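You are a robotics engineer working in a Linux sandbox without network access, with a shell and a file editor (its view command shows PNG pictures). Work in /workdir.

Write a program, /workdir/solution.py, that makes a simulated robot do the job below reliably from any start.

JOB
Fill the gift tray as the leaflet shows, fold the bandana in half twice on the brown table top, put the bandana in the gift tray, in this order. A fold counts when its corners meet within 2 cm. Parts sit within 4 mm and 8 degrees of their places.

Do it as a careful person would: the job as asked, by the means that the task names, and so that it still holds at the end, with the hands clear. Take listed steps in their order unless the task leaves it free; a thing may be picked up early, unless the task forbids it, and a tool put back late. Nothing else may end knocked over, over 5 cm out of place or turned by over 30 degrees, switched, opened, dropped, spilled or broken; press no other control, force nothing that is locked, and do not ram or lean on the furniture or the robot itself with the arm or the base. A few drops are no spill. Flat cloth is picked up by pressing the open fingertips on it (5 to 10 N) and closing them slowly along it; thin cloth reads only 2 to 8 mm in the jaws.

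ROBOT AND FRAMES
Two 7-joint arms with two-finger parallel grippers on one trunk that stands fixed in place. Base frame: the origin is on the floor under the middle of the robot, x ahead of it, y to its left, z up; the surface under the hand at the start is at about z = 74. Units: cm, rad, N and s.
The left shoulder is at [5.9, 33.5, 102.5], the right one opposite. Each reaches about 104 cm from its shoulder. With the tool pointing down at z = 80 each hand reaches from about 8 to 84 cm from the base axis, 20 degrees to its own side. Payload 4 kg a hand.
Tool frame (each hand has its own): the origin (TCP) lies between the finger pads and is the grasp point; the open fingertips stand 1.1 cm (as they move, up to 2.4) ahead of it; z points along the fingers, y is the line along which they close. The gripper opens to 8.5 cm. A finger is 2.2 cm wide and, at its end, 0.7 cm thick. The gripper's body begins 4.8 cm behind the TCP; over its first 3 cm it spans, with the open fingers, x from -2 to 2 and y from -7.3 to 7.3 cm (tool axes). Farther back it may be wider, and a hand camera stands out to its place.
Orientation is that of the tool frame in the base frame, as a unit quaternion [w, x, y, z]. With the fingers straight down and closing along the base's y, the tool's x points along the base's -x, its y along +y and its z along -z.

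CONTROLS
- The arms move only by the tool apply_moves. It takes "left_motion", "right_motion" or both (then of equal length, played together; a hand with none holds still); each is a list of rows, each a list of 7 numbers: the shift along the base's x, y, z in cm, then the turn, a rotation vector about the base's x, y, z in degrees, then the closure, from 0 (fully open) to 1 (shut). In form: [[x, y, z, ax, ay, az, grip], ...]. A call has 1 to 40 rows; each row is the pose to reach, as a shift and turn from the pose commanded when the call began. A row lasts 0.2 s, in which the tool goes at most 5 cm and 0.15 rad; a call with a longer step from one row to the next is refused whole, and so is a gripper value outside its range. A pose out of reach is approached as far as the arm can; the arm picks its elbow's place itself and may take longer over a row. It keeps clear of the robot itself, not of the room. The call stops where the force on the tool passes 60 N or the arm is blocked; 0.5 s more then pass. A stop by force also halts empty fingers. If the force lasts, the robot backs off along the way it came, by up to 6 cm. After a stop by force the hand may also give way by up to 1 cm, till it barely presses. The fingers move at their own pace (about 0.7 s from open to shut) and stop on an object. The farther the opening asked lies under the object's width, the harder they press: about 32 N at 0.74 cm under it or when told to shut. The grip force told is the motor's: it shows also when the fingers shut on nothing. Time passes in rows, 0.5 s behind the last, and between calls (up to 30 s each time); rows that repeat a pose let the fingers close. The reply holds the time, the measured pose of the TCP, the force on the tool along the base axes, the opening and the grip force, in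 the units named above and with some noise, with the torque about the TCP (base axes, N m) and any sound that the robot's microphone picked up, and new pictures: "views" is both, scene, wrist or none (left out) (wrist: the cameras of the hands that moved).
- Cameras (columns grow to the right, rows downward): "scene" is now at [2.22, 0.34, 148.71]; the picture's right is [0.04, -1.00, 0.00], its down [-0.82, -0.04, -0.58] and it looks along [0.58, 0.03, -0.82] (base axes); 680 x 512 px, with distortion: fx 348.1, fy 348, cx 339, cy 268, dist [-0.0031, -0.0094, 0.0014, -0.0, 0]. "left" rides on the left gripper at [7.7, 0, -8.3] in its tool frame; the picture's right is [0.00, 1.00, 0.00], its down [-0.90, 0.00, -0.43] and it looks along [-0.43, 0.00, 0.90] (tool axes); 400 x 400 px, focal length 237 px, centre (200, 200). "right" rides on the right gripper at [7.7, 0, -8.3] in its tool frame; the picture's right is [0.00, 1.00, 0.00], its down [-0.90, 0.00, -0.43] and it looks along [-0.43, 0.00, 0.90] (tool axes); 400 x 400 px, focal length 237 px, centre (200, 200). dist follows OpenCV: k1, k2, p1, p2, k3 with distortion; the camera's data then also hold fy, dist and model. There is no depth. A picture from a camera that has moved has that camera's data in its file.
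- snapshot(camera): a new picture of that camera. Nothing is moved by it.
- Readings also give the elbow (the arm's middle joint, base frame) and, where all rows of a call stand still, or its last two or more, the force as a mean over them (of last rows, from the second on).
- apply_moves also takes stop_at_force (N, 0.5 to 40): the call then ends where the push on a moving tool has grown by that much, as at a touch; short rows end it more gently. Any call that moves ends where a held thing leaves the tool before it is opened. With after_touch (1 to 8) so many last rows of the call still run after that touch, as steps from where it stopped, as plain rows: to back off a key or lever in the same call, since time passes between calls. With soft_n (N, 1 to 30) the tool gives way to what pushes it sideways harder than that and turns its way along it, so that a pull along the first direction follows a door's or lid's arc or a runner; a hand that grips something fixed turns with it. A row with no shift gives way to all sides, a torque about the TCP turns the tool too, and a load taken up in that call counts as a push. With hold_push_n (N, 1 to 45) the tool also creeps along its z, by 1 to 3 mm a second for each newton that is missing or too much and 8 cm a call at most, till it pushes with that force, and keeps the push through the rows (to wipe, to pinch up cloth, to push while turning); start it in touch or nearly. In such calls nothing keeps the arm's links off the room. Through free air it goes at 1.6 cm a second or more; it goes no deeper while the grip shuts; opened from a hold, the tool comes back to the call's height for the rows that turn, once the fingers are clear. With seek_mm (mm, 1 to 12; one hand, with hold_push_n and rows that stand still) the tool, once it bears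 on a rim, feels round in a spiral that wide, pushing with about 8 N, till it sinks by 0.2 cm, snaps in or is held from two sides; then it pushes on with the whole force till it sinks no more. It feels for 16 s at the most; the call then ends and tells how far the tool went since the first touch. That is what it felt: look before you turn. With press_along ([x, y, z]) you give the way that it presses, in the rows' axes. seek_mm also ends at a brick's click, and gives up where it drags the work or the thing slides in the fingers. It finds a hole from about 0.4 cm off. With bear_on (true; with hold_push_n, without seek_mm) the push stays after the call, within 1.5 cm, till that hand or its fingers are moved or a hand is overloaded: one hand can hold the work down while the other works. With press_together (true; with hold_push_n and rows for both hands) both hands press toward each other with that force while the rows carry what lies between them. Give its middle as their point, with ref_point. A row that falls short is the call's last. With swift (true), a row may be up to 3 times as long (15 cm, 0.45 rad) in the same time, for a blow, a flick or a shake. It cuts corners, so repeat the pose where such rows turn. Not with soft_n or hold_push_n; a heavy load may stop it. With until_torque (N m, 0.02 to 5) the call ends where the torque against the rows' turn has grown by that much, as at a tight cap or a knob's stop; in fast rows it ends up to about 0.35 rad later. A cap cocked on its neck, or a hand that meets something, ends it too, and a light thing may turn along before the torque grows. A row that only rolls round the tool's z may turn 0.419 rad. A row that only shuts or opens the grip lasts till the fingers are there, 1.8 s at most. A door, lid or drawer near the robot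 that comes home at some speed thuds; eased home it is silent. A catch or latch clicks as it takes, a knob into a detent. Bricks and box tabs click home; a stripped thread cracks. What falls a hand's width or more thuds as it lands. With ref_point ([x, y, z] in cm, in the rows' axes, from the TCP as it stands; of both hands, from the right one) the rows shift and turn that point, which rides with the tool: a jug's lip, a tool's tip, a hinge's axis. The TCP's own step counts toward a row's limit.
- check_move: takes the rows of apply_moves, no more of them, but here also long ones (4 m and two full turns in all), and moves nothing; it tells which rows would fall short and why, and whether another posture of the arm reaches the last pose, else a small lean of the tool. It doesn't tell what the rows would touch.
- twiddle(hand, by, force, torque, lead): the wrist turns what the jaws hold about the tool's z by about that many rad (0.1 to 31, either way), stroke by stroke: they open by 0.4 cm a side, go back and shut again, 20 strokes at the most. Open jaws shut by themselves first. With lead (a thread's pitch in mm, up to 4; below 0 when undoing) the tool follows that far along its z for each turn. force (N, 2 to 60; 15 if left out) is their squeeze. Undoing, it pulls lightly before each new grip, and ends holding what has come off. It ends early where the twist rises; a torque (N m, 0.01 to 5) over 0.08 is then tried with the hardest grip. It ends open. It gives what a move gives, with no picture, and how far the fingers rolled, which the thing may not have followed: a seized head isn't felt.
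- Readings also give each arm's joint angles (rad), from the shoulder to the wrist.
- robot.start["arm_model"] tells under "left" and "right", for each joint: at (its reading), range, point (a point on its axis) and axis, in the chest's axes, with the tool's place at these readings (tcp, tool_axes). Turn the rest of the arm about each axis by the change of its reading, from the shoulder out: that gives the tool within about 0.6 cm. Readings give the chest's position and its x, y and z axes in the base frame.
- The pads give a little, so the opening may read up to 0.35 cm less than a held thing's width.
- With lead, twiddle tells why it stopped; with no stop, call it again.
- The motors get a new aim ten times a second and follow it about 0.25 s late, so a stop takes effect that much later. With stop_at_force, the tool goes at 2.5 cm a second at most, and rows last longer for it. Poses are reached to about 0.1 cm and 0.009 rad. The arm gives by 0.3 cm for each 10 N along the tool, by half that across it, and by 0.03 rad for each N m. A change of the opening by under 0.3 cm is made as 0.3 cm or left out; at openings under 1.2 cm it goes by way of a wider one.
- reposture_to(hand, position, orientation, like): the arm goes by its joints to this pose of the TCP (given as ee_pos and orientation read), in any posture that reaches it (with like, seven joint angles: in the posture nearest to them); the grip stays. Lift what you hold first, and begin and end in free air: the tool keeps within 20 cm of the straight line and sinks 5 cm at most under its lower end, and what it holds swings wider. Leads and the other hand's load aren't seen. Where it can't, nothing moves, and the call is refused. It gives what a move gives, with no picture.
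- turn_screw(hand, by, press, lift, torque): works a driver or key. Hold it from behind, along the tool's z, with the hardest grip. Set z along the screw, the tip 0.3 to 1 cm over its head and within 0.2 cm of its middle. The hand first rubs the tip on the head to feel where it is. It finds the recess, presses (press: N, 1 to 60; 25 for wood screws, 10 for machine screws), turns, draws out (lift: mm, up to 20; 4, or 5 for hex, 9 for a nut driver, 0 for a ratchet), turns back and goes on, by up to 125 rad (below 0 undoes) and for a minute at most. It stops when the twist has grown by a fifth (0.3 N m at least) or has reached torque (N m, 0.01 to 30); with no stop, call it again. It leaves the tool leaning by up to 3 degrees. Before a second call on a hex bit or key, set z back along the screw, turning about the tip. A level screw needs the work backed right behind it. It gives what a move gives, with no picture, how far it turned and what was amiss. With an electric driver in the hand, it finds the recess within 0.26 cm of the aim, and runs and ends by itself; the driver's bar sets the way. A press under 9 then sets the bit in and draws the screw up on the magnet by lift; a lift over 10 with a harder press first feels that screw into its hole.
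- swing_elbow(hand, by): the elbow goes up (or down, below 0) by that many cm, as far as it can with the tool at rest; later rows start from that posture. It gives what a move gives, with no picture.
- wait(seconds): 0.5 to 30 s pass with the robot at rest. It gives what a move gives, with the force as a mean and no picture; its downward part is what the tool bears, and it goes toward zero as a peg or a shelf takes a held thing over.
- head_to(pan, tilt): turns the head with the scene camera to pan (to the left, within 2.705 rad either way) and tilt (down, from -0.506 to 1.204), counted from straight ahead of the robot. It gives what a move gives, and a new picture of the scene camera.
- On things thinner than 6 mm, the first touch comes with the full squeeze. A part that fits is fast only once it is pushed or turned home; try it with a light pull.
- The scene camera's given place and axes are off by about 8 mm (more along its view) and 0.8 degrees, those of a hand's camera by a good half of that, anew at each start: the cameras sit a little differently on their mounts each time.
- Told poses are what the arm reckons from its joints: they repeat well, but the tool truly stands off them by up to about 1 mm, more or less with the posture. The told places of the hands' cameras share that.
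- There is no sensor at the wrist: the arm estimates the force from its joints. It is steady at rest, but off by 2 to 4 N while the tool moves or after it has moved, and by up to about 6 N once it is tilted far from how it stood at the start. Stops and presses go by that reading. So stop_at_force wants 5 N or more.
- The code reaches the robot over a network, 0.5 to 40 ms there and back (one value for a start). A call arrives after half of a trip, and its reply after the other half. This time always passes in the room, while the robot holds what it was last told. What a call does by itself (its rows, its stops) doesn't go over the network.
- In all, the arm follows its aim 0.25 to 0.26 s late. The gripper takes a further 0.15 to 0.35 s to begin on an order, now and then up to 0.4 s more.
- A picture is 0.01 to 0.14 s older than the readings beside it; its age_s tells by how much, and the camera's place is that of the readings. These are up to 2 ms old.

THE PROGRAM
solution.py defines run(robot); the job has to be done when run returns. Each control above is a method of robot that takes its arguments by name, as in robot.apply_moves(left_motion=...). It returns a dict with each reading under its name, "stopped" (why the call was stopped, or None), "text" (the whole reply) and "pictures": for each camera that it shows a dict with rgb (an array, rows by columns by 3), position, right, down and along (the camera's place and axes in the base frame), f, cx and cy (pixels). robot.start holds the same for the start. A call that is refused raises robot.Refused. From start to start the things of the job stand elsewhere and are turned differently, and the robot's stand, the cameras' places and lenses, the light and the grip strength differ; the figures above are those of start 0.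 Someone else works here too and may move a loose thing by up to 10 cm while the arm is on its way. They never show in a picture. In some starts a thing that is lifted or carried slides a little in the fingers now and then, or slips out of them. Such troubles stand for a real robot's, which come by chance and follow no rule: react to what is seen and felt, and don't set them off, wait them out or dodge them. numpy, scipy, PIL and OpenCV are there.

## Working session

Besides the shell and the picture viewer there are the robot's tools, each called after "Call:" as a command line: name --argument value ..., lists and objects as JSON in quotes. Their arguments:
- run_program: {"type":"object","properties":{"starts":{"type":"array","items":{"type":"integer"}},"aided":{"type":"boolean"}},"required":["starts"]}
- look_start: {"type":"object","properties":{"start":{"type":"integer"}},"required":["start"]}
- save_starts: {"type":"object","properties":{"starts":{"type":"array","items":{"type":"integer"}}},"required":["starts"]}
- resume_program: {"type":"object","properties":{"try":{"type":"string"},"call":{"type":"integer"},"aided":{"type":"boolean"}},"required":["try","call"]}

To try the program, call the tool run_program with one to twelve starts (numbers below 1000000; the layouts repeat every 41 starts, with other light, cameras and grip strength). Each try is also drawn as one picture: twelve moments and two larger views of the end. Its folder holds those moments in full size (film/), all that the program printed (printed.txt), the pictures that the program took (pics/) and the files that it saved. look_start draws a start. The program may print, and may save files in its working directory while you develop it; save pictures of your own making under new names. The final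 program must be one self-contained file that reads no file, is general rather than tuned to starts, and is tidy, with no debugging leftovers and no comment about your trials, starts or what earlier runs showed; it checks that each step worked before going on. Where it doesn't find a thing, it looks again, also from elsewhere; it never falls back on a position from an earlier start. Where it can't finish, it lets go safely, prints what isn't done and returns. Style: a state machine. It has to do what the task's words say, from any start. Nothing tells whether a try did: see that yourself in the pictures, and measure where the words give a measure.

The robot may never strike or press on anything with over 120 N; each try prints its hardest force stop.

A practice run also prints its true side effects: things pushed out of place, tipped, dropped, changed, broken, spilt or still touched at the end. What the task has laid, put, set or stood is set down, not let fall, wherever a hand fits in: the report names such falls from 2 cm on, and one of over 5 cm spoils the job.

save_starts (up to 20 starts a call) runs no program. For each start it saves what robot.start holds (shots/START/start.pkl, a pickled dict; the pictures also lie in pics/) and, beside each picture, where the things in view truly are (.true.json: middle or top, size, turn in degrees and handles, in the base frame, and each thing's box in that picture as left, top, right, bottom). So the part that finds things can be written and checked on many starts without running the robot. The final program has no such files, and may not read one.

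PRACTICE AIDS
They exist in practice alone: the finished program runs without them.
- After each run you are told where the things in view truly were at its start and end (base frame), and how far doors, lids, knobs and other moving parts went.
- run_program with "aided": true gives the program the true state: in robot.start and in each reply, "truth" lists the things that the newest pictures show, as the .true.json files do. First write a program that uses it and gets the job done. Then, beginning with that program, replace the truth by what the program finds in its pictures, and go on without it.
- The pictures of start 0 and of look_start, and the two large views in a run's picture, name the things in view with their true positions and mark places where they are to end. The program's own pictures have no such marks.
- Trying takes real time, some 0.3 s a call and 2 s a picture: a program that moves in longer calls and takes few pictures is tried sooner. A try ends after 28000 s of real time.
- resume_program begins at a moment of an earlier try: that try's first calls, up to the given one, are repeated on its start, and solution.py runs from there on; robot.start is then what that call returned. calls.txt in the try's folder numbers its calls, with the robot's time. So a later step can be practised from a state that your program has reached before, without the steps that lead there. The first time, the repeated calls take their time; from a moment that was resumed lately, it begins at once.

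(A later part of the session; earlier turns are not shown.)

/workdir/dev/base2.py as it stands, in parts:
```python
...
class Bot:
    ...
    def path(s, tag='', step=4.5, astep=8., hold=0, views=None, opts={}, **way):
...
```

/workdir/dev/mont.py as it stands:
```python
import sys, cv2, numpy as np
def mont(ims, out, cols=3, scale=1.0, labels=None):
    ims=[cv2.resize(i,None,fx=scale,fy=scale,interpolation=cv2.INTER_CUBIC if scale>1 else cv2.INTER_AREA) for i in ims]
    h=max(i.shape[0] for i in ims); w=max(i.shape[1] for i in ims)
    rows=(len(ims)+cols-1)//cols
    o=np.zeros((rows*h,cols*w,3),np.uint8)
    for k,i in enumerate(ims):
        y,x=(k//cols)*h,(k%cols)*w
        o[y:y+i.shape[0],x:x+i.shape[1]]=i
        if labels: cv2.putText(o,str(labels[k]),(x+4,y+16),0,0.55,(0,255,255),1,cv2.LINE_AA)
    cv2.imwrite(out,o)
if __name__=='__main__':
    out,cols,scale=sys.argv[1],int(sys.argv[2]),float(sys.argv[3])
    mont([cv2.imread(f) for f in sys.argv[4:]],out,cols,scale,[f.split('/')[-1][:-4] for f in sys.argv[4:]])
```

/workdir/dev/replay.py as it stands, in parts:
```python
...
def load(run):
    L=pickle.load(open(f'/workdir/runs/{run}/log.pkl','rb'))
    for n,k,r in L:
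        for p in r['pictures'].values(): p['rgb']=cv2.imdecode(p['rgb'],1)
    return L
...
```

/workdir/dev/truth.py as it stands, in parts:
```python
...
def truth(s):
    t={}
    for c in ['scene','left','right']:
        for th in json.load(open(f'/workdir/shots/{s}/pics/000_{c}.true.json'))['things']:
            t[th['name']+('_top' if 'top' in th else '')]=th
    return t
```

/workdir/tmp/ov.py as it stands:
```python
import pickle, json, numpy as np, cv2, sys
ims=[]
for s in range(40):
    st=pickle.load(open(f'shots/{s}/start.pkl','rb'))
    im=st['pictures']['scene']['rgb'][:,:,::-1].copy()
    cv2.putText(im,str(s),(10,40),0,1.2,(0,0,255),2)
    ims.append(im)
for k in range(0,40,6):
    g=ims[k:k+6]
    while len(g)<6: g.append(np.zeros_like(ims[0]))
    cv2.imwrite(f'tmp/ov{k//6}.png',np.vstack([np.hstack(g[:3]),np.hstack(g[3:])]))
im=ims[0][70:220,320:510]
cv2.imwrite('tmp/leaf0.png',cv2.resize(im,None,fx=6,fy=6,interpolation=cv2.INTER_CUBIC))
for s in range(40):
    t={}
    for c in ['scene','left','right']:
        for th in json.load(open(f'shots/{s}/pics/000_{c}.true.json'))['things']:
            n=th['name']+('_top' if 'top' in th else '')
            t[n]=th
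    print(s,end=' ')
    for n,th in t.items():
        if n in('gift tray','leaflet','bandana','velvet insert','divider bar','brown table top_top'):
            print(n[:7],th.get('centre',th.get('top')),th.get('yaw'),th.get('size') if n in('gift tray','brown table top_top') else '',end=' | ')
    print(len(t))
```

```bash
cd /workdir && head -90 runs/017_start6/calls.log | cut -c1-220; ls runs/017_start6; cat dev/cl1.py; cat dev/ed.py dev/show.py dev/replay.py dev/ov.py
```

```text
1 apply t4.9 r7  l[20] [ 31.77  50.45 102.15] F[-0.7, 0.1, -0.9] w8.52 g0.0 q[0.  1.2 1. ] 
2 apply t7.5 r10  l[10] [25.99 68.04 99.94] F[-2.1, -0.4, 0.2] w8.52 g0.0 q[0.3 1.2 0.1] 
3 apply t12.1 r18  r[20] [ 32.82 -54.8  100.45] F[0.7, 1.5, -1.4] w8.52 g0.0 q[-0.9  1.2  0.8] 
4 apply t14.6 r20  r[10] [ 25.95 -67.9   99.98] F[0.4, 1.1, 0.1] w8.52 g0.1 q[-0.5  1.2 -0.2] 
5 head_ t15.7 r24 pan=-0.1 tilt=0.95 
6 snaps t0.0 r25 camera=scene 
  found insert 1613 0.97 383 0.98 [ 73.98 -15.17  74.  ] 92.0
  found divider 1101 0.98 108 0.96 [ 63.42 -10.44  74.  ] 85.5
  found tray 10938 1.0 166 0.95 [ 46.27 -39.04  74.  ] -2.2
  leaflet 0.8555391 (array([ 81., -28.,  74.]), np.float64(-96.00000000000001))
7 apply t19.1 r30  r[9] [ 46.3  -39.05 101.01] F[-0.1, -0.1, -1.1] w8.52 g0.0 q[-0.8  1.3 -0.5] 
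8 snaps t0.0 r31 camera=right 
9 apply t21.8 r34  r[10] [ 66.22 -19.27 101.49] F[-1.3, 0.2, 0.6] w8.52 g0.2 q[-0.4  1.3 -1.9] 
10 snaps t0.0 r35 camera=right 
11 apply t23.6 r37  r[6] [ 71.64 -15.78  87.8 ] F[-0.7, 2.1, -1.0] w8.52 g0.0 q[-0.5  1.1 -1.5] 
12 snaps t0.0 r38 camera=right 
13 apply t28.4 r44  r[21] [ 71.63 -15.79  87.82] F[-0.4, 0.9, 0.6] w8.52 g0.1 q[-0.9  1.2  0.8] 
14 snaps t0.0 r45 camera=right 
15 apply t30.4 r47  r[7] [ 66.48  -9.   101.62] F[-0.8, 0.8, -0.5] w8.52 g0.1 q[-1.1  1.5  1.4] 
16 snaps t0.0 r48 camera=right 
  found tray 43391 1.0 74 0.67 [ 45.33 -37.09  74.  ] -0.5
  found insert 6250 0.94 344 0.9 [ 73.88 -12.3   73.99] 92.0
  found divider 1506 0.95 93 0.77 [63.5  -7.78 74.  ] -94.1
  found insert 17425 0.96 194 0.58 [ 73.76 -12.38  73.99] 92.3
  found divider 4822 0.89 83 0.78 [63.51 -7.96 74.  ] -94.3
  found insert 20835 0.93 205 0.57 [ 74.15 -13.03  73.99] 92.1
  found divider 10062 0.94 56 0.89 [63.89 -8.64 74.  ] -94.3
  found insert 5534 0.95 343 0.88 [ 74.45 -13.18  73.99] 92.5
  found divider 2347 0.94 87 0.81 [64.06 -9.08 74.  ] -94.2
mount [-0.07 -0.19 -0.95  0.28 -0.13  0.52] [('insert', (np.int64(1422), np.float64(0.9746401644962303))), ('tray', (np.int64(188), np.float64(0.8623853211009175))), ('divider', (np.int64(387), np.float64(0.8937644341801
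ribs 12.6944685
  found blue 3420 0.71 347 0.95 [ 56.25 -19.08  74.01] -128.8
  found pink 922 0.58 198 0.9 [56.22 -8.31 74.01] -146.1
  found yellow 2102 0.94 180 0.98 [48.24 -6.07 74.01] -12.1
  found pot 1274 0.99 118 0.98 [58.05  2.5  74.01] -74.1
  found gold ring 2179 0.85 255 1.0 [ 66.6  -24.74  74.  ] 73.8
  found silver ring 729 0.9 153 1.0 [ 48.94 -13.43  74.01] -31.8
mount [-0.08 -0.19 -0.94  0.3  -0.12  0.52]
  plan divider 0.6 [-2.2   0.    3.46] lean [-0. -0.] [-0. -0.] yaw 265 179
  devise 0.5
17 apply t39.9 r73  r[8] [63.72 -6.15 84.41] F[-0.9, -0.1, 0.0] w2.84 g0.0 q[-0.9  1.4  0.6] 
18 snaps t0.0 r74 camera=right 
  confirm divider 102 1.0 [-0.   -0.09 -0.  ]
  confirm pink 71 0.99 [-0.04 -0.13  0.  ]
  confirm pot 50 1.0 [-0.   -0.03  0.  ]
19 apply t40.9 r75  r[1] [63.74 -6.16 81.49] F[0.2, 0.8, 0.1] w2.84 g0.0 q[-0.9  1.3  0.6] 
20 apply t43.7 r78 stop_at_force=7 r[10] [63.69 -6.1  77.51] F[-0.3, 0.6, -0.8] w2.84 g0.0 q[-0.9  1.3  0.6] 
21 apply t44.8 r80  r[1] [63.7  -6.13 77.48] F[-0.1, 0.1, -0.8] w1.21 g35.8 q[-0.9  1.3  0.6] 
  take [-0.02  0.06  0.04] width 1.21 35.8
22 apply t45.7 r83  r[2] [63.71 -6.13 78.99] F[0.9, 0.4, -2.2] w1.21 g35.4 q[-0.9  1.3  0.6] 
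23 apply t49.3 r90  r[15] [ 48.58 -29.96  90.45] F[0.4, 2.0, -0.6] w1.21 g35.3 q[-0.8  1.  -0.5] 
24 snaps t0.0 r91 camera=right 
  held 48 1.0 [-0.04 -0.04  0.  ] [-0.16  0.   -0.1 ]
  host 83 0.97 [ 0.02 -0.04 -0.03] [ 0.01 -0.02  0.19]
25 apply t50.9 r95  r[5] [ 48.74 -22.89  84.49] F[0.6, 0.5, 0.0] w1.21 g35.9 q[-0.7  0.9 -0.7] 
26 apply t55.5 r106 stop_at_force=9 r[21] [ 48.76 -22.9   80.48] F[1.8, 0.4, 0.5] w1.21 g35.5 q[-0.6  0.8 -0.8] stopped in row 20 (right hand): the force on the tool changed by as much as was asked; the
  level 0.03
27 apply t57.0 r109  r[5] [ 48.62 -30.07  90.51] F[0.8, 0.9, -0.2] w1.21 g36.3 q[-0.8  1.  -0.5] 
28 snaps t0.0 r111 camera=right 
  held 48 1.0 [ 0.01 -0.03  0.  ] [-0.08  0.   -0.05]
  host 83 0.97 [-0.01  0.01 -0.02] [ 0.01 -0.01 -0.02]
29 apply t58.7 r115  r[5] [ 48.64 -29.97  83.02] F[0.0, 0.0, 0.4] w1.21 g35.8 q[-0.7  0.8 -0.6] 
30 apply t60.4 r118 stop_at_force=6 r[6] [ 48.66 -30.07  81.16] F[0.3, 1.5, -1.1] w1.21 g35.7 q[-0.6  0.8 -0.6] 
31 apply t69.0 r134 stop_at_force=14 r[40] [ 48.9  -30.03  80.37] F[-1.7, 0.7, 0.0] w1.21 g36.2 q[-0.6  0.8 -0.6] 
32 apply t76.5 r148 stop_at_force=14 r[35] [ 49.01 -30.08  80.11] F[-0.7, -1.8, 4.1] w1.21 g35.8 q[-0.6  0.8 -0.6] 
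33 apply t78.6 r154 stop_at_force=6 r[11] [ 49.04 -30.08  78.84] F[0.7, 0.1, 2.4] w1.21 g35.5 q[-0.6  0.7 -0.7] stopped in row 7 (right hand): the force on the tool changed by as much as was asked; the 
  seat divider 0.93 [0.7, 0.1, 2.4]
! rim divider 0 0.93
34 apply t80.3 r158  r[6] [ 48.62 -29.98  84.51] F[-0.3, 0.9, -0.7] w1.21 g35.7 q[-0.7  0.8 -0.6] 
35 apply t81.8 r162  r[5] [ 48.68 -22.87  84.5 ] F[0.1, 0.2, -1.1] w1.21 g35.2 q[-0.7  0.9 -0.7] 
36 apply t85.6 r170 stop_at_force=9 r[20] [ 48.7  -22.94  81.29] F[0.1, -0.2, -0.4] w1.21 g35.6 q[-0.6  0.8 -0.8] stopped in row 16 (right hand): the force on the tool changed by as much as was asked; the
  level 0.77
37 apply t87.2 r172  r[5] [ 48.62 -30.09  91.33] F[0.6, 1.5, -1.1] w1.21 g35.8 q[-0.7  1.  -0.5] 
38 snaps t0.0 r175 camera=right 
  held 48 1.0 [ 0.13  0.   -0.  ] [ 0.01 -0.   -0.32]
  host 85 0.92 [ 0.32  0.17 -0.01] [ 0.   -0.02 -0.38]
39 apply t88.8 r178  r[5] [ 48.87 -29.78  83.8 ] F[1.7, 0.3, -1.6] w1.21 g36.0 q[-0.6  0.8 -0.6] 
40 apply t90.5 r180 stop_at_force=6 r[6] [ 48.86 -29.9   82.02] F[0.8, 0.5, 1.3] w1.21 g36.0 q[-0.6  0.8 -0.6] 
41 apply t99.1 r193 stop_at_force=14 r[40] [ 49.28 -29.96  81.19] F[0.1, 1.4, -0.6] w1.21 g36.1 q[-0.6  0.8 -0.6] 
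42 apply t106.6 r207 stop_at_force=14 r[35] [ 49.21 -29.91  80.81] F[0.2, 0.4, -0.9] w1.21 g35.5 q[-0.6  0.8 -0.6] 
43 apply t109.3 r213 stop_at_force=6 r[11] [ 49.3  -29.84  78.88] F[1.3, 1.3, 0.8] w1.21 g36.0 q[-0.6  0.7 -0.6] stopped in row 11 (right hand): the force on the tool changed by as much as was asked; the
  seat divider 0.15 [1.3, 1.3, 0.8]
44 apply t110.4 r214  r[1] [ 49.25 -29.82  78.79] F[0.2, 1.5, -0.1] w2.28 g0.1 q[-0.6  0.7 -0.6] 
45 apply t112.2 r216  r[6] [ 49.27 -29.79  85.86] F[-0.4, 0.3, -2.1] w2.28 g0.0 q[-0.6  0.9 -0.5] 
46 snaps t0.0 r217 camera=right 
  confirm tray 63 0.94 [0.04 0.04 0.  ]
  confirm divider 67 0.92 [0.08 0.   0.  ]
  sits divider [ 0.07  0.   -0.  ]
  plan insert 3.9 [-0.    0.26  4.35] lean [10.    0.33] [-0.28 -9.97] yaw 272 178
  devise 0.2
calls.log
calls.txt
film
film.png
log.pkl
pics
printed.txt
solution.py
z=lambda p,h: np.array([p[0],p[1],h])
G=lambda w: float(1-w/8.5)
def flat(v): return unit([v[0],v[1],0])
def yaw_y(d): return np.degrees(np.arctan2(d[1],d[0]))-90   # yaw with tool y along d
def pinch(b, spec, w0=3.0, out=0.3, push=7, follow=True, views='wrist', n=8):
    """spec: hand -> (edge point, inward dir, yaw, lean)"""
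    c={h:v[0]+v[1]*(w0/2-out) for h,v in spec.items()}
    b.path('over',**{h:[tip_pose(z(c[h],84),*spec[h][2:],w0)] for h in spec})
    b.path('near',**{h:[tip_pose(z(c[h],74.5+1.1*np.sin(np.radians(np.linalg.norm(spec[h][3])))),*spec[h][2:],w0)] for h in spec})
    rows={}
    for h,(p,f,*_) in spec.items():
        k=w0/2 if follow else 0
        rows[h]=[[0,0,0,0,0,0,G(w0)]]*3+[[*map(float,f*k*t),0,0,0,G(w0*(1-t))] for t in np.linspace(0,1,n+1)[1:]]
        rows[h]+=[rows[h][-1]]*2
    return b.raw('press',opts=dict(hold_push_n=push),views=views,**rows)
def run(robot):
    b = Bot(robot)
    try: exp(b, robot)
    except RuntimeError as e: print('ERR',e)
    finally:
        b.save(); pass
def corners(b): return [np.array(c) for c in b.truth['bandana']['own_corners']]
def fold1(b,w0=3.0,out=0.3,inb=2.2,follow=True,tilt=30,H=11.5,views='wrist'):
    cs=corners(b)
    cs.sort(key=lambda c:c[0]); 
    A,B=sorted(cs[:2],key=lambda c:-c[1]); D,C=sorted(cs[2:],key=lambda c:-c[1])
    e=flat(D-C); f=flat((A+B)-(D+C))
    Y=dict(left=near_yaw(yaw_y(f),270,180),right=near_yaw(yaw_y(f),90,180))
    pd=D-e*inb; pc=C+e*inb
    pinch(b,dict(left=(pd,f,Y['left'],(0,0)),right=(pc,f,Y['right'],(0,0))),w0,out,follow=follow,views=views)
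    p0={h:b.pose(h).p for h in Y}
    e2=flat(A-B); L=np.linalg.norm(pd-pc); mid=(A+B)/2-f*(w0-out)
    q=dict(left=mid+e2*L/2,right=mid-e2*L/2)
    def arc(h,t):
        return tip_pose(z(p0[h]+(q[h]-p0[h])*(1-np.cos(np.pi*t))/2, 74.2+H*np.sin(np.pi*t)+0.8*t),Y[h],-f*tilt*t,0)
    def way(ts): return {h:[arc(h,t) for t in ts] for h in q}
    b.path('mid',step=2,views=views,**way(np.linspace(0.05,0.6,12)))
    b.path('end',step=2,views=views,**way(np.linspace(0.65,1,8)))
    b.path('open',**{h:[b.pose(h).but(w=3.5)] for h in q},hold=1,views=views)
    b.path('up',**{h:[b.pose(h).but(d=-b.pose(h).R[:,2]*5),Pose(z(q[h],88),Y[h],(0,0),8.5)] for h in q},views='both')
def fold2(b,h='right',w0=4.0,out=0.4,tilt=20,H=11.5,frac=0.45,views='both'):
    cs=corners(b); cs.sort(key=lambda c:c[1])
    S=(cs[0]+cs[1])/2; T=(cs[2]+cs[3])/2
    f=flat(T-S); e=np.array([f[1],-f[0],0])
    Y=near_yaw(yaw_y(f),0 if h=='right' else 360,180)
    if h=='right': Y=near_yaw(yaw_y(f),180,180)
    b.go('left',Pose([45,50,98],270,(0,0),8.5),'away')
    p=S+e*16.5*frac
    pinch(b,{h:(p,f,Y,(0,0))},w0,out,views='wrist')
    p0=b.pose(h).p; q=T+e*16.5*frac-f*(w0-out)
    def arc(t):
        return tip_pose(z(p0+(q-p0)*(1-np.cos(np.pi*t))/2, 74.2+H*np.sin(np.pi*t)+1.2*t),Y,-f*tilt*t,0)
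    b.path('mid',step=2,views=views,**{h:[arc(t) for t in np.linspace(0.05,0.6,12)]})
    b.path('end',step=2,views=views,**{h:[arc(t) for t in np.linspace(0.65,1,8)]})
    b.go(h,b.pose(h).but(w=4),'open',hold=1)
    b.path('up',**{h:[b.pose(h).but(d=-b.pose(h).R[:,2]*5),Pose(z(q-f*7+e*0,92),Y,(0,0),8.5)]},views='both')
def drape(b, ends, d, Y, L, tilt=25, extra=1.5, floor=74., views=None, zend=0.9, w_open=3.0):
    """ends: hand -> where the fingertips end; d: drag direction"""
    def at(h,t):
        return tip_pose(z(ends[h]-d*(L+extra)*(1-t), floor+zend+(L-zend+0.5)*(1-t)),Y[h],-d*tilt*t,0)
    b.path('carry',step=3,hold=3,views=views,**{h:[b.pose(h).but(p=z(at(h,0).p,b.pose(h).p[2]),yaw=Y[h]),at(h,0)] for h in ends})
    b.path('drape',step=1.5,views=views,**{h:[at(h,t) for t in np.linspace(0.1,1,10)] for h in ends})
    b.path('open',**{h:[b.pose(h).but(w=w_open)] for h in ends})
    b.path('up',**{h:[b.pose(h).but(d=-b.pose(h).R[:,2]*4),Pose(z(ends[h]-d*8,92),Y[h],(0,0),8.5)] for h in ends},views='both')
def lift(b,hs,H,views=None):
    b.path('lift',step=2,views=views,**{h:[b.pose(h).but(p=z(b.pose(h).p,H))] for h in hs})
def mfold1(b,w0=4.,inb=4.,sgn=1,tilt=25):
    cs=corners(b); cs.sort(key=lambda c:c[0]); 
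    A,B=sorted(cs[:2],key=lambda c:-c[1]); D,C=sorted(cs[2:],key=lambda c:-c[1])
    Lm=(A+D)/2; Rm=(B+C)/2; e=flat(Lm-Rm); f=np.array([e[1],-e[0],0])
    Y=dict(left=near_yaw(yaw_y(f),270,180),right=near_yaw(yaw_y(f),90,180))
    P=dict(left=Lm-e*inb,right=Rm+e*inb)
    pinch(b,{h:(P[h],f,Y[h],(0,0)) for h in P},w0,w0/2,follow=False,views='wrist',push=8)
    lift(b,P,74+2.4+18,'both')
    drape(b,{h:P[h]+f*(sgn*8-2) for h in P},f*sgn,Y,16.5-w0/2,tilt)
def mfold2(b,w0=5.,frac=0.0,tilt=25):
    cs=corners(b); cs.sort(key=lambda c:c[1])
    S=(cs[0]+cs[1])/2; T=(cs[2]+cs[3])/2
    f=flat(T-S); e=np.array([f[1],-f[0],0]); c=np.array(b.truth['bandana']['centre'])
    p=(S+T)/2; p=p+e*((c-p)@e)*(1-frac)
    h='right'; Y={h:near_yaw(yaw_y(f),180,180)}
    b.go('left',Pose([45,50,98],270,(0,0),8.5),'away')
    pinch(b,{h:(p,f,Y[h],(0,0))},w0,w0/2,follow=False,views='wrist',push=8)
    lift(b,[h],74+2.4+18,'both')
    drape(b,{h:p-f*10},-f,Y,16.5-w0/2,tilt)
    return p-f*10,f,Y
def stow(b,p,f,Y,w0=4,out=1.0,tilt=20):
    h='right'
    pinch(b,{h:(p-f*1.5,f,Y[h],(0,0))},w0,out,follow=False,views='wrist',push=8)
    lift(b,[h],74+2.4+25,'both')
    t=b.truth['gift tray_top']; a=np.radians(t['yaw']); c=np.array(t['top']); d=np.array([np.sin(a),-np.cos(a),0])
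    Y={h:near_yaw(yaw_y(d),180,180)}
    drape(b,{h:c+d*7},d,Y,15,tilt,extra=0,floor=74.4,w_open=2.0)
def sub(f,*pairs):
    f='/workdir/'+f; s=open(f).read()
    for a,b in zip(pairs[::2],pairs[1::2]):
        assert s.count(a)==1,(f,s.count(a),a)
        s=s.replace(a,b)
    open(f,'w').write(s)
def between(f,a,b,new):
    f='/workdir/'+f; s=open(f).read(); assert s.count(a)==1,(s.count(a),a); i=s.index(a); j=s.index(b,i+1) if b else len(s)
    open(f,'w').write(s[:i]+new+s[j:])
import sys; sys.path.insert(0,'/workdir/dev')
from replay import *
from mont import mont
run=sys.argv[1]; L=load(run); ims=[]
for i in map(int,sys.argv[4:]):
    for k,p in L[i][2]['pictures'].items():
        im=p['rgb'][:,:,::-1].copy(); cv2.putText(im,str(i),(5,15),0,.5,(255,255,255),1); fn=f'/workdir/tmp/s_{len(ims)}.png'; cv2.imwrite(fn,im); ims.append(fn)
os.system(f'python3 /workdir/dev/mont.py /workdir/tmp/m.png {sys.argv[2]} {sys.argv[3]} '+' '.join(ims))
import sys,os,pickle,cv2,numpy as np
class Done(Exception): pass
def load(run):
    L=pickle.load(open(f'/workdir/runs/{run}/log.pkl','rb'))
    for n,k,r in L:
        for p in r['pictures'].values(): p['rgb']=cv2.imdecode(p['rgb'],1)
    return L
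class Replay:
    class Refused(Exception): pass
    def __init__(s,run): s.L=load(run); s.start=s.L[0][2]; s.i=0
    def __getattr__(s,name):
        def call(**kw):
            s.i+=1
            while s.i<len(s.L) and s.L[s.i][0]!=name and name=='snapshot': s.i+=1
            if s.i>=len(s.L): raise Done()
            if s.L[s.i][0]!=name: s.i-=1
            return s.L[s.i][2]
        return call
if __name__=='__main__':
    os.makedirs('/workdir/tmp/rp',exist_ok=True); os.chdir('/workdir/tmp/rp')
    G={}; exec(compile(open('/workdir/solution.py').read(),'/workdir/solution.py','exec'),G)
    for r in sys.argv[1:]:
        G['run'](Replay(r)); print('==',r); print(''.join(l for l in open('calls.log') if not l[0].isdigit()))
import sys; sys.path.insert(0,'/workdir/dev')
from vz import *
def overlay(v, placed, things=None, scale=2):
    im=cv2.resize(v.raw,None,fx=scale,fy=scale,interpolation=cv2.INTER_CUBIC)
    for t,p in placed.items():
        if things and t.name not in things: continue
        pts=p(t.edges[:,:3]); ok=v.sees(pts,placed,t)
        for q in v.project(pts[ok]): cv2.circle(im,tuple(int(round(x)) for x in (q+.5)*scale-.5),1,(0,0,255),-1)
    return im
def save(ims,cols,fn='/workdir/tmp/m.png'):
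    while len(ims)%cols: ims.append(ims[0]*0)
    cv2.imwrite(fn,np.vstack([np.hstack(ims[i:i+cols]) for i in range(0,len(ims),cols)]))
def surveyed(run):
    R=Replay(run); body=Body(R); scene=Scene(body); import io,contextlib
    with contextlib.redirect_stdout(io.StringIO()): scene.survey()
    return R,body,scene
```

```bash
cd /workdir && cat dev/base2.py; cat dev/truth.py; cat dev/slides.py; cat dev/build.sh; ls shots | tr '\n' ' '
```

```text
import numpy as np, cv2, pickle, time
from scipy.spatial.transform import Rotation as Rot
np.set_printoptions(precision=2, suppress=True, linewidth=200)
def rotv(v): return Rot.from_rotvec(np.asarray(v,float), degrees=True).as_matrix()
def qmat(q): return Rot.from_quat([q[1], q[2], q[3], q[0]]).as_matrix()
def tip(w): return 1.1+np.sqrt(32.66-(w/2-0.55)**2)-4.355
def unit(v): v=np.asarray(v,float); return v/np.linalg.norm(v)
DOWN=np.diag([-1.,1.,-1.])
class Pose:
    def __init__(s,p,yaw,lean=(0,0),w=None):
        s.p=np.array(p,float); s.yaw=float(yaw); s.lean=np.array(lean[:2],float); s.w=w
    @property
    def R(s): return rotv([s.lean[1],-s.lean[0],0])@rotv([0,0,s.yaw])@DOWN
    def but(s,p=None,yaw=None,lean=None,w=None,d=(0,0,0)):
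        return Pose((s.p if p is None else np.array(p))+d, s.yaw if yaw is None else yaw, s.lean if lean is None else lean, s.w if w is None else w)
    def mix(s,o,t): return Pose(s.p+(o.p-s.p)*t,s.yaw+(o.yaw-s.yaw)*t,s.lean+(o.lean-s.lean)*t,s.w+(o.w-s.w)*t)
def tip_pose(p,yaw,lean=(0,0),w=0):
    P=Pose(p,yaw,lean,w); P.p=P.p-P.R[:,2]*tip(w); return P
SH={'left':np.array([5.9,33.5,102.5]),'right':np.array([5.9,-33.5,102.5])}
def azim(h,p): return np.degrees(np.arctan2(p[1]-SH[h][1],p[0]-SH[h][0]))
def near_yaw(y,ref,per=360): return y+per*round((ref-y)/per)
class Bot:
    def __init__(s, robot):
        s.r = robot; s.last = robot.start; s.log=[]; s.truth={}
        s.w={h: 0. if robot.start[h+'_grasp_force']>5 else min(8.5,robot.start[h+'_gripper_width']) for h in SH}
        s.take(robot.start)
    def pose(s, h):
        p=np.array(s.last[h+'_ee_pos'], float); R=qmat(s.last[h+'_orientation']); zz=R[:,2]
        n=np.hypot(*zz[:2]); lean=zz[:2]/max(n,1e-9)*np.degrees(np.arctan2(n,-zz[2]))
        M=rotv([lean[1],-lean[0],0]).T@R@DOWN
        yaw=near_yaw(np.degrees(np.arctan2(M[1,0],M[0,0])),azim(h,p)+180+(1 if h=='right' else -1)*np.degrees(s.last[h+'_joint angles'][6]))
        return Pose(p,yaw,lean,s.w[h])
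    def take(s, rep, tag=''):
        if 'left_ee_pos' in rep: s.last = rep
        for t in rep.get('truth',[]): s.truth[t['name']+('_top' if 'top' in t else '')]=t
        s.log.append((tag, rep))
        return rep
    def path(s, tag='', step=4.5, astep=8., hold=0, views=None, opts={}, **way):
        cur={h:s.pose(h) for h in way}; pts={h:[] for h in way}
        for k in range(len(next(iter(way.values())))):
            n=1
            for h in way:
                o=way[h][k]; c=cur[h]
                if o.w is None: way[h][k]=o=o.but(w=c.w)
                n=max(n,int(np.ceil(max(np.linalg.norm(o.p-c.p)/step,np.hypot(o.yaw-c.yaw,np.linalg.norm(o.lean-c.lean)*1.3)/astep)-1e-6)))
            for h in way:
                pts[h]+=[cur[h].mix(way[h][k],(i+1)/n) for i in range(n)]; cur[h]=way[h][k]
        for h in way: pts[h]+=[cur[h]]*hold
        N=len(pts[h]); i=0
        while i<N:
            base={h:s.pose(h) for h in way}; j=i
            while j<N and j-i<40 and all(abs(pts[h][j].yaw-base[h].yaw)<165 for h in way): j+=1
            rows={h:[[*map(float,o.p-base[h].p),*map(float,Rot.from_matrix(o.R@base[h].R.T).as_rotvec(degrees=True)),float(np.clip(1-o.w/8.5,0,1))] for o in pts[h][i:j]] for h in way}
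            rep=s.raw(tag,views if j==N else None,opts,target={h:pts[h][j-1].p for h in way},**rows)
            if rep['stopped']: break
            if not opts and any(np.linalg.norm(s.pose(h).p-pts[h][j-1].p)>2 for h in way): print([l for l in rep['text'].split('\n') if 'hand' in l or 'angles' in l]); raise RuntimeError('short')
            i=j
        return rep
    def raw(s, tag='', views=None, opts={}, target=None, **rows):
        kw=dict(opts)
        if views: kw['views']=views
        t0=time.time()
        rep=s.take(s.r.apply_moves(**{h+'_motion':r for h,r in rows.items()},**kw),tag)
        for h in rows:
            s.w[h]=8.5*(1-rows[h][-1][6])
            p=s.pose(h).p
            print(f"{tag:8s} {h[0]} t{rep['time_s']:.1f} ({time.time()-t0:.0f}s) p",p,'err',(p-target[h]) if target else '',(rep['stopped'] or '')[:30],'F',rep[h+'_force'],'w',rep[h+'_gripper_width'],'gf',rep[h+'_grasp_force'],'q7 %.1f'%rep[h+'_joint angles'][6])
        if views and 'bandana' in s.truth: s.cloth()
        return rep
    def cloth(s):
        t=s.truth['bandana']; print('    cloth',t['own_corners'],'open',t.get('lies_open'),'top',t['top_z'],{k:v for k,v in t.items() if k not in('name','centre','corners','top_z','own_corners','lies_open')})
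    def go(s,h,P,tag='',**kw):
        return s.path(tag,**{h:[P]},**kw)
    def snap(s,c):
        r=s.take(s.r.snapshot(camera=c),'snap'); 
        if 'bandana' in s.truth: s.cloth()
        return r
    def save(s):
        pickle.dump(s.log, open('log.pkl', 'wb'))
import json, glob, numpy as np
def truth(s):
    t={}
    for c in ['scene','left','right']:
        for th in json.load(open(f'/workdir/shots/{s}/pics/000_{c}.true.json'))['things']:
            t[th['name']+('_top' if 'top' in th else '')]=th
    return t
import sys,pickle,numpy as np
from scipy.spatial.transform import Rotation
np.set_printoptions(precision=2,suppress=True)
for run in sys.argv[1:]:
    L=pickle.load(open(f'/workdir/runs/{run}/log.pkl','rb')); out={}
    for i,(n,k,r) in enumerate(L):
        if 'right_ee_pos' in r: last=r
        if n=='snapshot' and 'truth' in r and last['right_grasp_force']>3:
            w,x,y,z=last['right_orientation']; R=Rotation.from_quat([x,y,z,w]).as_matrix(); p=np.array(last['right_ee_pos'])
            ts=[t for t in r['truth'] if 'centre' in t and 'tray' not in t['name']]
            t=min(ts,key=lambda t:np.linalg.norm(t['centre']-p))
            out.setdefault(t['name'].split()[0],[]).append(f"{i}:{R.T@(t['centre']-p)}t{t.get('tilt')}")
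    print(run)
    for k,v in out.items(): print('  ',k,' '.join(v[:2]))
cd /workdir; cat src/*.py dev/wrap.py "$@" > solution.py; python3 -m py_compile solution.py
0 1 10 11 12 13 14 15 16 17 18 19 2 20 21 22 23 24 25 26 27 28 29 3 30 31 32 33 34 35 36 37 38 39 4 5 6 7 8 9 
```

```bash
cd /workdir && python3 dev/show.py 017_start6 3 1.5 24 28 38 46 && sed -n 90,135p runs/017_start6/calls.log | cut -c1-200; python3 - <<'E'
import sys; sys.path.insert(0,'dev')
from replay import *
L=load('017_start6')
for i in (18,24,28,38,46):
    print(i,[t for t in L[i][2]['truth'] if t['name'] in('divider bar','gift tray')])
E
```

```text
  devise 0.2
47 apply t116.0 r221  r[15] [ 72.66 -12.97  85.14] F[0.6, 0.7, -0.8] w7.45 g0.1 q[-0.9  1.2  0.9] 
48 snaps t0.0 r223 camera=right 
  confirm insert 347 0.96 [ 0.02 -0.03  0.01]
49 apply t117.0 r224  r[1] [ 73.16 -13.05  82.24] F[-0.8, 1.3, -0.6] w7.45 g0.1 q[-0.9  1.2  0.9] 
50 apply t119.3 r226 stop_at_force=7 r[9] [ 73.86 -12.92  78.38] F[0.5, 0.5, 0.3] w7.45 g0.1 q[-0.8  1.1  0.9] 
51 apply t120.5 r228  r[1] [ 73.87 -12.92  78.42] F[0.5, 0.7, 1.5] w5.71 g5.3 q[-0.8  1.1  0.9] 
  take [-0.01  0.01  0.05] width 5.71 5.3
52 apply t121.4 r230  r[2] [ 73.87 -12.86  79.88] F[-0.1, 1.7, -1.4] w5.71 g5.9 q[-0.8  1.2  0.9] 
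53 apply t125.5 r241  r[18] [ 47.16 -25.55  91.38] F[1.3, 1.3, -1.1] w5.71 g5.9 q[-0.6  1.1 -0.8] 
54 snaps t0.0 r243 camera=right 
  held 210 0.89 [-0.05 -0.12 -0.05] [-0.2  -0.11  0.35]
  host 32 0.97 [-0.03  0.03 -0.  ] [ 0.01 -0.    0.17]
55 apply t127.2 r247  r[5] [ 47.27 -25.56  83.77] F[-0.1, -0.1, -1.2] w5.71 g6.0 q[-0.6  0.9 -0.9] 
56 apply t128.7 r250 stop_at_force=6 r[5] [ 47.25 -25.33  82.59] F[-0.2, 1.2, -0.5] w5.71 g6.0 q[-0.5  1.  -1. ] 
57 apply t133.1 r258 stop_at_force=14 r[19] [ 47.15 -25.24  80.46] F[-1.3, 0.2, -1.5] w5.71 g5.8 q[-0.5  0.8 -0.9] 
58 apply t134.5 r263 stop_at_force=6 r[3] [ 47.21 -25.13  80.05] F[-0.3, 0.2, 0.8] w5.71 g6.0 q[-0.5  0.8 -0.9] stopped in row 3 (right hand): the force on the tool changed by as much as was asked; th
  seat insert 0.25 [-0.3, 0.2, 0.8]
59 apply t135.6 r264  r[1] [ 47.2  -25.15  80.06] F[0.2, -0.2, -0.6] w6.92 g0.1 q[-0.5  0.8 -0.9] 
60 apply t137.4 r267  r[6] [ 47.25 -25.2   87.08] F[0.6, 0.8, -0.1] w6.92 g0.1 q[-0.6  1.  -0.8] 
61 snaps t0.0 r267 camera=right 
  confirm tray 55 0.93 [ 0.03 -0.01  0.  ]
  confirm insert 312 0.95 [-0.05  0.02  0.02]
  sits insert [-0.05  0.01  0.02]
  plan yellow 0.8 [0.  0.  4.4] lean [ 0. -0.] [0.05 0.03] yaw 168 178
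  devise 0.1
62 apply t139.8 r270  r[8] [48.21 -6.01 85.41] F[0.3, 1.1, 1.5] w3.2 g0.1 q[-0.6  1.  -1.2] 
63 snaps t0.0 r271 camera=right 
  confirm yellow 86 0.99 [-0.04 -0.06  0.  ]
  confirm blue 62 0.97 [-0.06 -0.09 -0.  ]
  confirm pink 76 0.95 [0.01 0.08 0.  ]
  confirm pot 50 0.98 [-0.03 -0.01  0.  ]
  confirm silver ring 51 1.0 [-0.03 -0.05 -0.  ]
64 apply t140.7 r273  r[1] [48.26 -6.13 82.39] F[0.1, -0.8, -0.4] w3.2 g0.1 q[-0.6  0.9 -1.2] 
65 apply t143.0 r277 stop_at_force=7 r[9] [48.18 -6.14 78.41] F[0.3, 0.8, 0.9] w3.2 g0.1 q[-0.5  0.8 -1.2] 
66 apply t144.2 r279  r[1] [48.18 -6.14 78.43] F[0.1, 0.6, 0.8] w1.6 g17.6 q[-0.5  0.8 -1.2] 
  take [-0.02 -0.01 -0.01] width 1.6 17.6
67 apply t145.1 r280  r[2] [48.15 -6.14 79.94] F[0.0, 1.2, -1.3] w1.6 g17.2 q[-0.5  0.8 -1.2] 
68 apply t147.6 r285  r[10] [ 38.82 -25.22  86.52] F[0.1, 0.4, 0.1] w1.6 g17.4 q[-0.7  0.7 -0.7] 
69 snaps t0.0 r286 camera=right 
  held 32 0.86 [ 0.07 -0.03 -0.  ] [-0.09  0.11 -0.01]
  host 214 0.96 [ 0.04 -0.03 -0.01] [ 0.  -0.  -0.1]
70 apply t148.9 r288  r[3] [ 38.86 -25.26  84.01] F[0.1, 0.8, 0.5] w1.6 g17.5 q[-0.7  0.7 -0.8] 
71 snaps t0.0 r289 camera=right 
  held 30 0.81 [ 0.02 -0.02 -0.  ] [-0.02  0.08  0.  ]
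  host 181 0.92 [-0.    0.01  0.01] [ 0.   -0.    0.14]
18 [{'name': 'gift tray', 'centre': [46.6, -37.0, 75.5], 'size': [21.8, 28.4, 3.0], 'yaw': -1.0, 'tilt': 0, 'foot_top_z': [74.0, 77.0]}, {'name': 'divider bar', 'centre': [63.5, -8.4, 75.8], 'size': [20.9, 1.2, 3.6], 'yaw': -95.0, 'tilt': 0, 'foot_top_z': [74.0, 77.6]}, {'name': 'gift tray', 'top': [46.6, -40.8, 74.4], 'size': [20.8, 19.8], 'yaw': -1.0}]
24 [{'name': 'gift tray', 'centre': [46.6, -37.0, 75.5], 'size': [21.8, 28.4, 3.0], 'yaw': -1.0, 'tilt': 0, 'foot_top_z': [74.0, 77.0]}, {'name': 'divider bar', 'centre': [46.3, -29.9, 88.8], 'size': [20.9, 1.2, 3.6], 'yaw': 179.0, 'tilt': 0, 'foot_top_z': [87.0, 90.6]}, {'name': 'gift tray', 'top': [46.6, -40.8, 74.4], 'size': [20.8, 19.8], 'yaw': -1.0}]
28 [{'name': 'gift tray', 'centre': [46.6, -37.0, 75.5], 'size': [21.8, 28.4, 3.0], 'yaw': -1.0, 'tilt': 0, 'foot_top_z': [74.0, 77.0]}, {'name': 'divider bar', 'centre': [46.3, -30.1, 88.8], 'size': [20.9, 1.2, 3.6], 'yaw': 179.0, 'tilt': 0, 'foot_top_z': [87.0, 90.7]}, {'name': 'gift tray', 'top': [46.6, -40.8, 74.4], 'size': [20.8, 19.8], 'yaw': -1.0}]
38 [{'name': 'gift tray', 'centre': [46.9, -36.8, 75.5], 'size': [21.8, 28.4, 3.0], 'yaw': -1.0, 'tilt': 0, 'foot_top_z': [74.0, 77.0]}, {'name': 'divider bar', 'centre': [46.4, -30.1, 90.0], 'size': [20.9, 1.2, 3.6], 'yaw': 179.0, 'tilt': 8, 'foot_top_z': [86.9, 93.2]}, {'name': 'gift tray', 'top': [46.8, -40.6, 74.4], 'size': [20.8, 19.8], 'yaw': -1.0}]
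46 [{'name': 'gift tray', 'centre': [47.2, -36.8, 75.5], 'size': [21.8, 28.4, 3.0], 'yaw': -2.0, 'tilt': 0, 'foot_top_z': [74.0, 77.0]}, {'name': 'divider bar', 'centre': [47.0, -29.8, 77.5], 'size': [20.9, 1.2, 3.6], 'yaw': 179.0, 'tilt': 7, 'foot_top_z': [74.4, 80.6]}, {'name': 'gift tray', 'top': [47.1, -40.6, 74.4], 'size': [20.8, 19.8], 'yaw': -2.0}]
```

View /workdir/tmp/m.png

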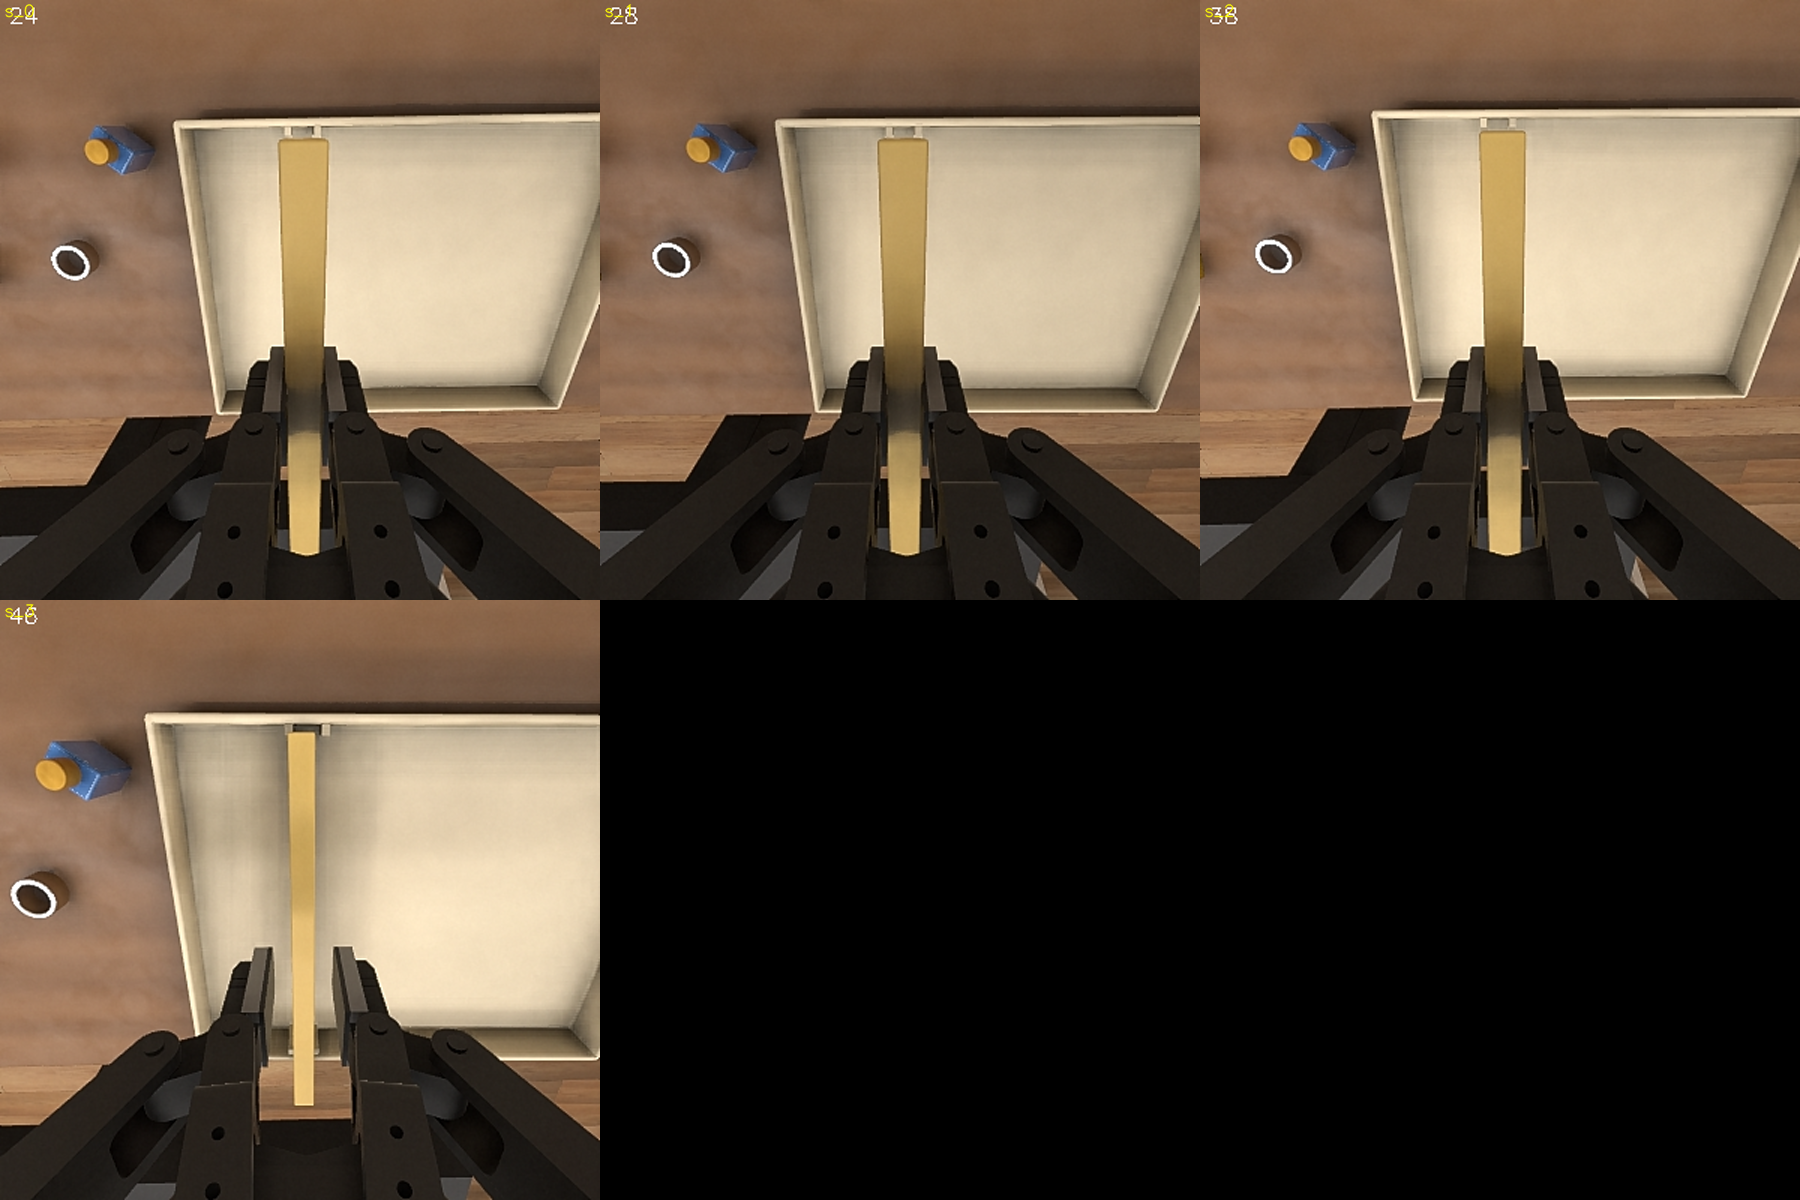

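```bash
cd /workdir && grep -h "seat divider\|  level" runs/01[5-7]*/calls.log | tr '\n' ';' | cut -c1-1500; echo; for r in 011_start28 011_start37 012_start14 012_start21 012_start7; do echo == $r; grep -n "cloth" runs/$r/printed.txt | cut -c1-250 | tail -8; done; ls runs/012_start7/pics runs/012_start7/film; python3 -c "
import sys; sys.path.insert(0,'dev')
from truth import *
print(truth(0)['bandana'])"
```

```text
  seat divider [ 0.09 -0.   -0.  ] True [0.0, -0.2, -0.8] [0.03, -0.02, 0.02];  seat divider [0.05 0.   1.33] True [-0.3, 1.2, 3.1] [-0.46, -0.25, -0.01];  seat divider [ 0.04 -0.01  1.33] True [-2.7, 2.5, 1.7] [-0.31, -0.41, 0.0];  seat divider [-0.02  0.    1.46] True [-1.4, 1.5, -0.3] [-0.25, -0.29, 0.03];  seat divider [-0.02 -0.    0.08] True [0.2, -1.1, 1.0] [0.23, 0.07, 0.11];  seat divider [0.07 0.07 0.06] True [0.0, -0.8, 1.6] [-0.11, -0.19, 0.3];  seat divider [-0.   -0.05  0.43] True [-1.2, 0.3, -0.1] [0.05, -0.36, 0.05];  seat divider [-0.   -0.06  0.49] True [-1.7, -1.0, 0.6] [0.11, -0.52, -0.07];  seat divider [0.05 0.01 0.48] True [-1.5, -0.1, -0.2] [0.18, -0.15, 0.15];  seat divider [ 0.01 -0.02  1.11] True [-0.2, 0.8, 2.2] [0.18, -0.1, 0.12];  seat divider [0.02 0.01 1.09] True [0.0, 1.0, 3.0] [-0.01, -0.05, 0.11];  seat divider [ 0.02 -0.04  1.12] True [-1.3, 0.0, 2.4] [0.23, -0.25, 0.03];  seat divider [ 0.07 -0.01  0.06] True [0.3, -1.5, 1.1] [0.48, 0.21, 0.03];  seat divider [ 0.03 -0.04  0.17] True [0.0, 0.5, -0.1] [-0.1, -0.06, -0.01];  seat divider [ 0.07 -0.    0.1 ] True [-0.5, -0.3, 3.9] [-0.04, -0.21, 0.15];  seat divider [ 0.06  0.01 -0.  ] True [0.5, -1.7, 2.0] [0.06, 0.23, -0.03];  level 0.01;  seat divider -0.04 [0.7, 0.9, 1.6];  level 0.04;  seat divider -0.06 [-1.6, -1.1, 0.6];  level -0.05;  seat divider -0.06 [-1.3, -1.8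, 1.5];  level 0.06;  seat divider 0.3 [-0.2, 2.0, 6.6];  level 0.03;  seat divider 0.93 [0.7, 0.1, 2.4];  level 0.77;  se

== 011_start28
9:    cloth [[38.1, 27.4, 74.2], [40.6, -5.3, 74.1], [69.9, -3.8, 74.3], [67.8, 29.7, 74.1]] open 0.87 top 76.9 {}
12:    cloth [[53.1, 28.3, 76.5], [54.5, -4.0, 76.1], [57.5, -4.3, 76.6], [54.4, 28.0, 76.2]] open 0.1 top 93.0 {}
21:    cloth [[57.8, 29.0, 74.1], [60.0, -4.1, 74.2], [60.1, -4.6, 74.5], [58.4, 28.9, 74.2]] open 0.5 top 76.1 {}
26:    cloth [[58.1, 27.7, 74.1], [60.3, -2.3, 74.2], [60.5, -2.7, 74.5], [59.1, 26.7, 74.2]] open 0.43 top 77.8 {}
28:    cloth [[58.1, 15.9, 76.2], [59.1, 14.0, 76.2], [60.5, 11.7, 77.0], [57.6, 16.1, 77.5]] open 0.1 top 93.1 {}
33:    cloth [[58.7, 17.9, 74.3], [58.7, 17.8, 74.1], [59.8, 16.2, 74.1], [59.2, 16.3, 74.6]] open 0.26 top 78.4 {}
37:    cloth [[58.7, 17.0, 74.3], [58.7, 17.0, 74.1], [59.9, 15.4, 74.1], [59.4, 14.4, 74.7]] open 0.25 top 78.2 {}
39:    cloth [[58.4, 1.9, 82.5], [58.5, 0.6, 82.4], [57.2, -0.7, 82.4], [59.0, 2.6, 85.6]] open 0.08 top 101.0 {}
== 011_start37
9:    cloth [[40.3, 29.7, 74.2], [40.0, -3.4, 74.1], [69.4, -4.3, 74.3], [70.0, 29.4, 74.1]] open 0.88 top 76.9 {}
12:    cloth [[54.8, 29.5, 76.6], [53.9, -3.4, 76.1], [56.2, -3.7, 76.3], [56.9, 28.9, 76.4]] open 0.1 top 92.9 {}
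== 012_start14
== 012_start21
== 012_start7
runs/012_start7/film:
00_0s.png
01_5s.png
02_5s.png
03_12s.png
04_16s.png
05_16s.png
06_16s.png
07_16s.png
08_23s.png
09_29s.png
10_29s.png
11_31s.png

runs/012_start7/pics:
000_left.json
000_left.png
000_right.json
000_right.png
000_scene.json
000_scene.png
007_scene.json
007_scene.png
008_scene.json
008_scene.png
010_right.json
010_right.png
013_right.json
013_right.png
015_right.json
015_right.png
018_right.json
018_right.png
020_right.json
020_right.png
{'name': 'bandana', 'centre': [56.4, 33.0, 74.2], 'corners': [[38.9, 47.7, 74.2], [41.2, 16.0, 74.1], [73.7, 17.4, 74.3], [71.8, 50.4, 74.1]], 'top_z': 76.0, 'own_corners': [[38.9, 47.7, 74.2], [41.2, 16.0, 74.1], [73.7, 17.4, 74.3], [71.8, 50.4, 74.1]], 'lies_open': 0.94}
```

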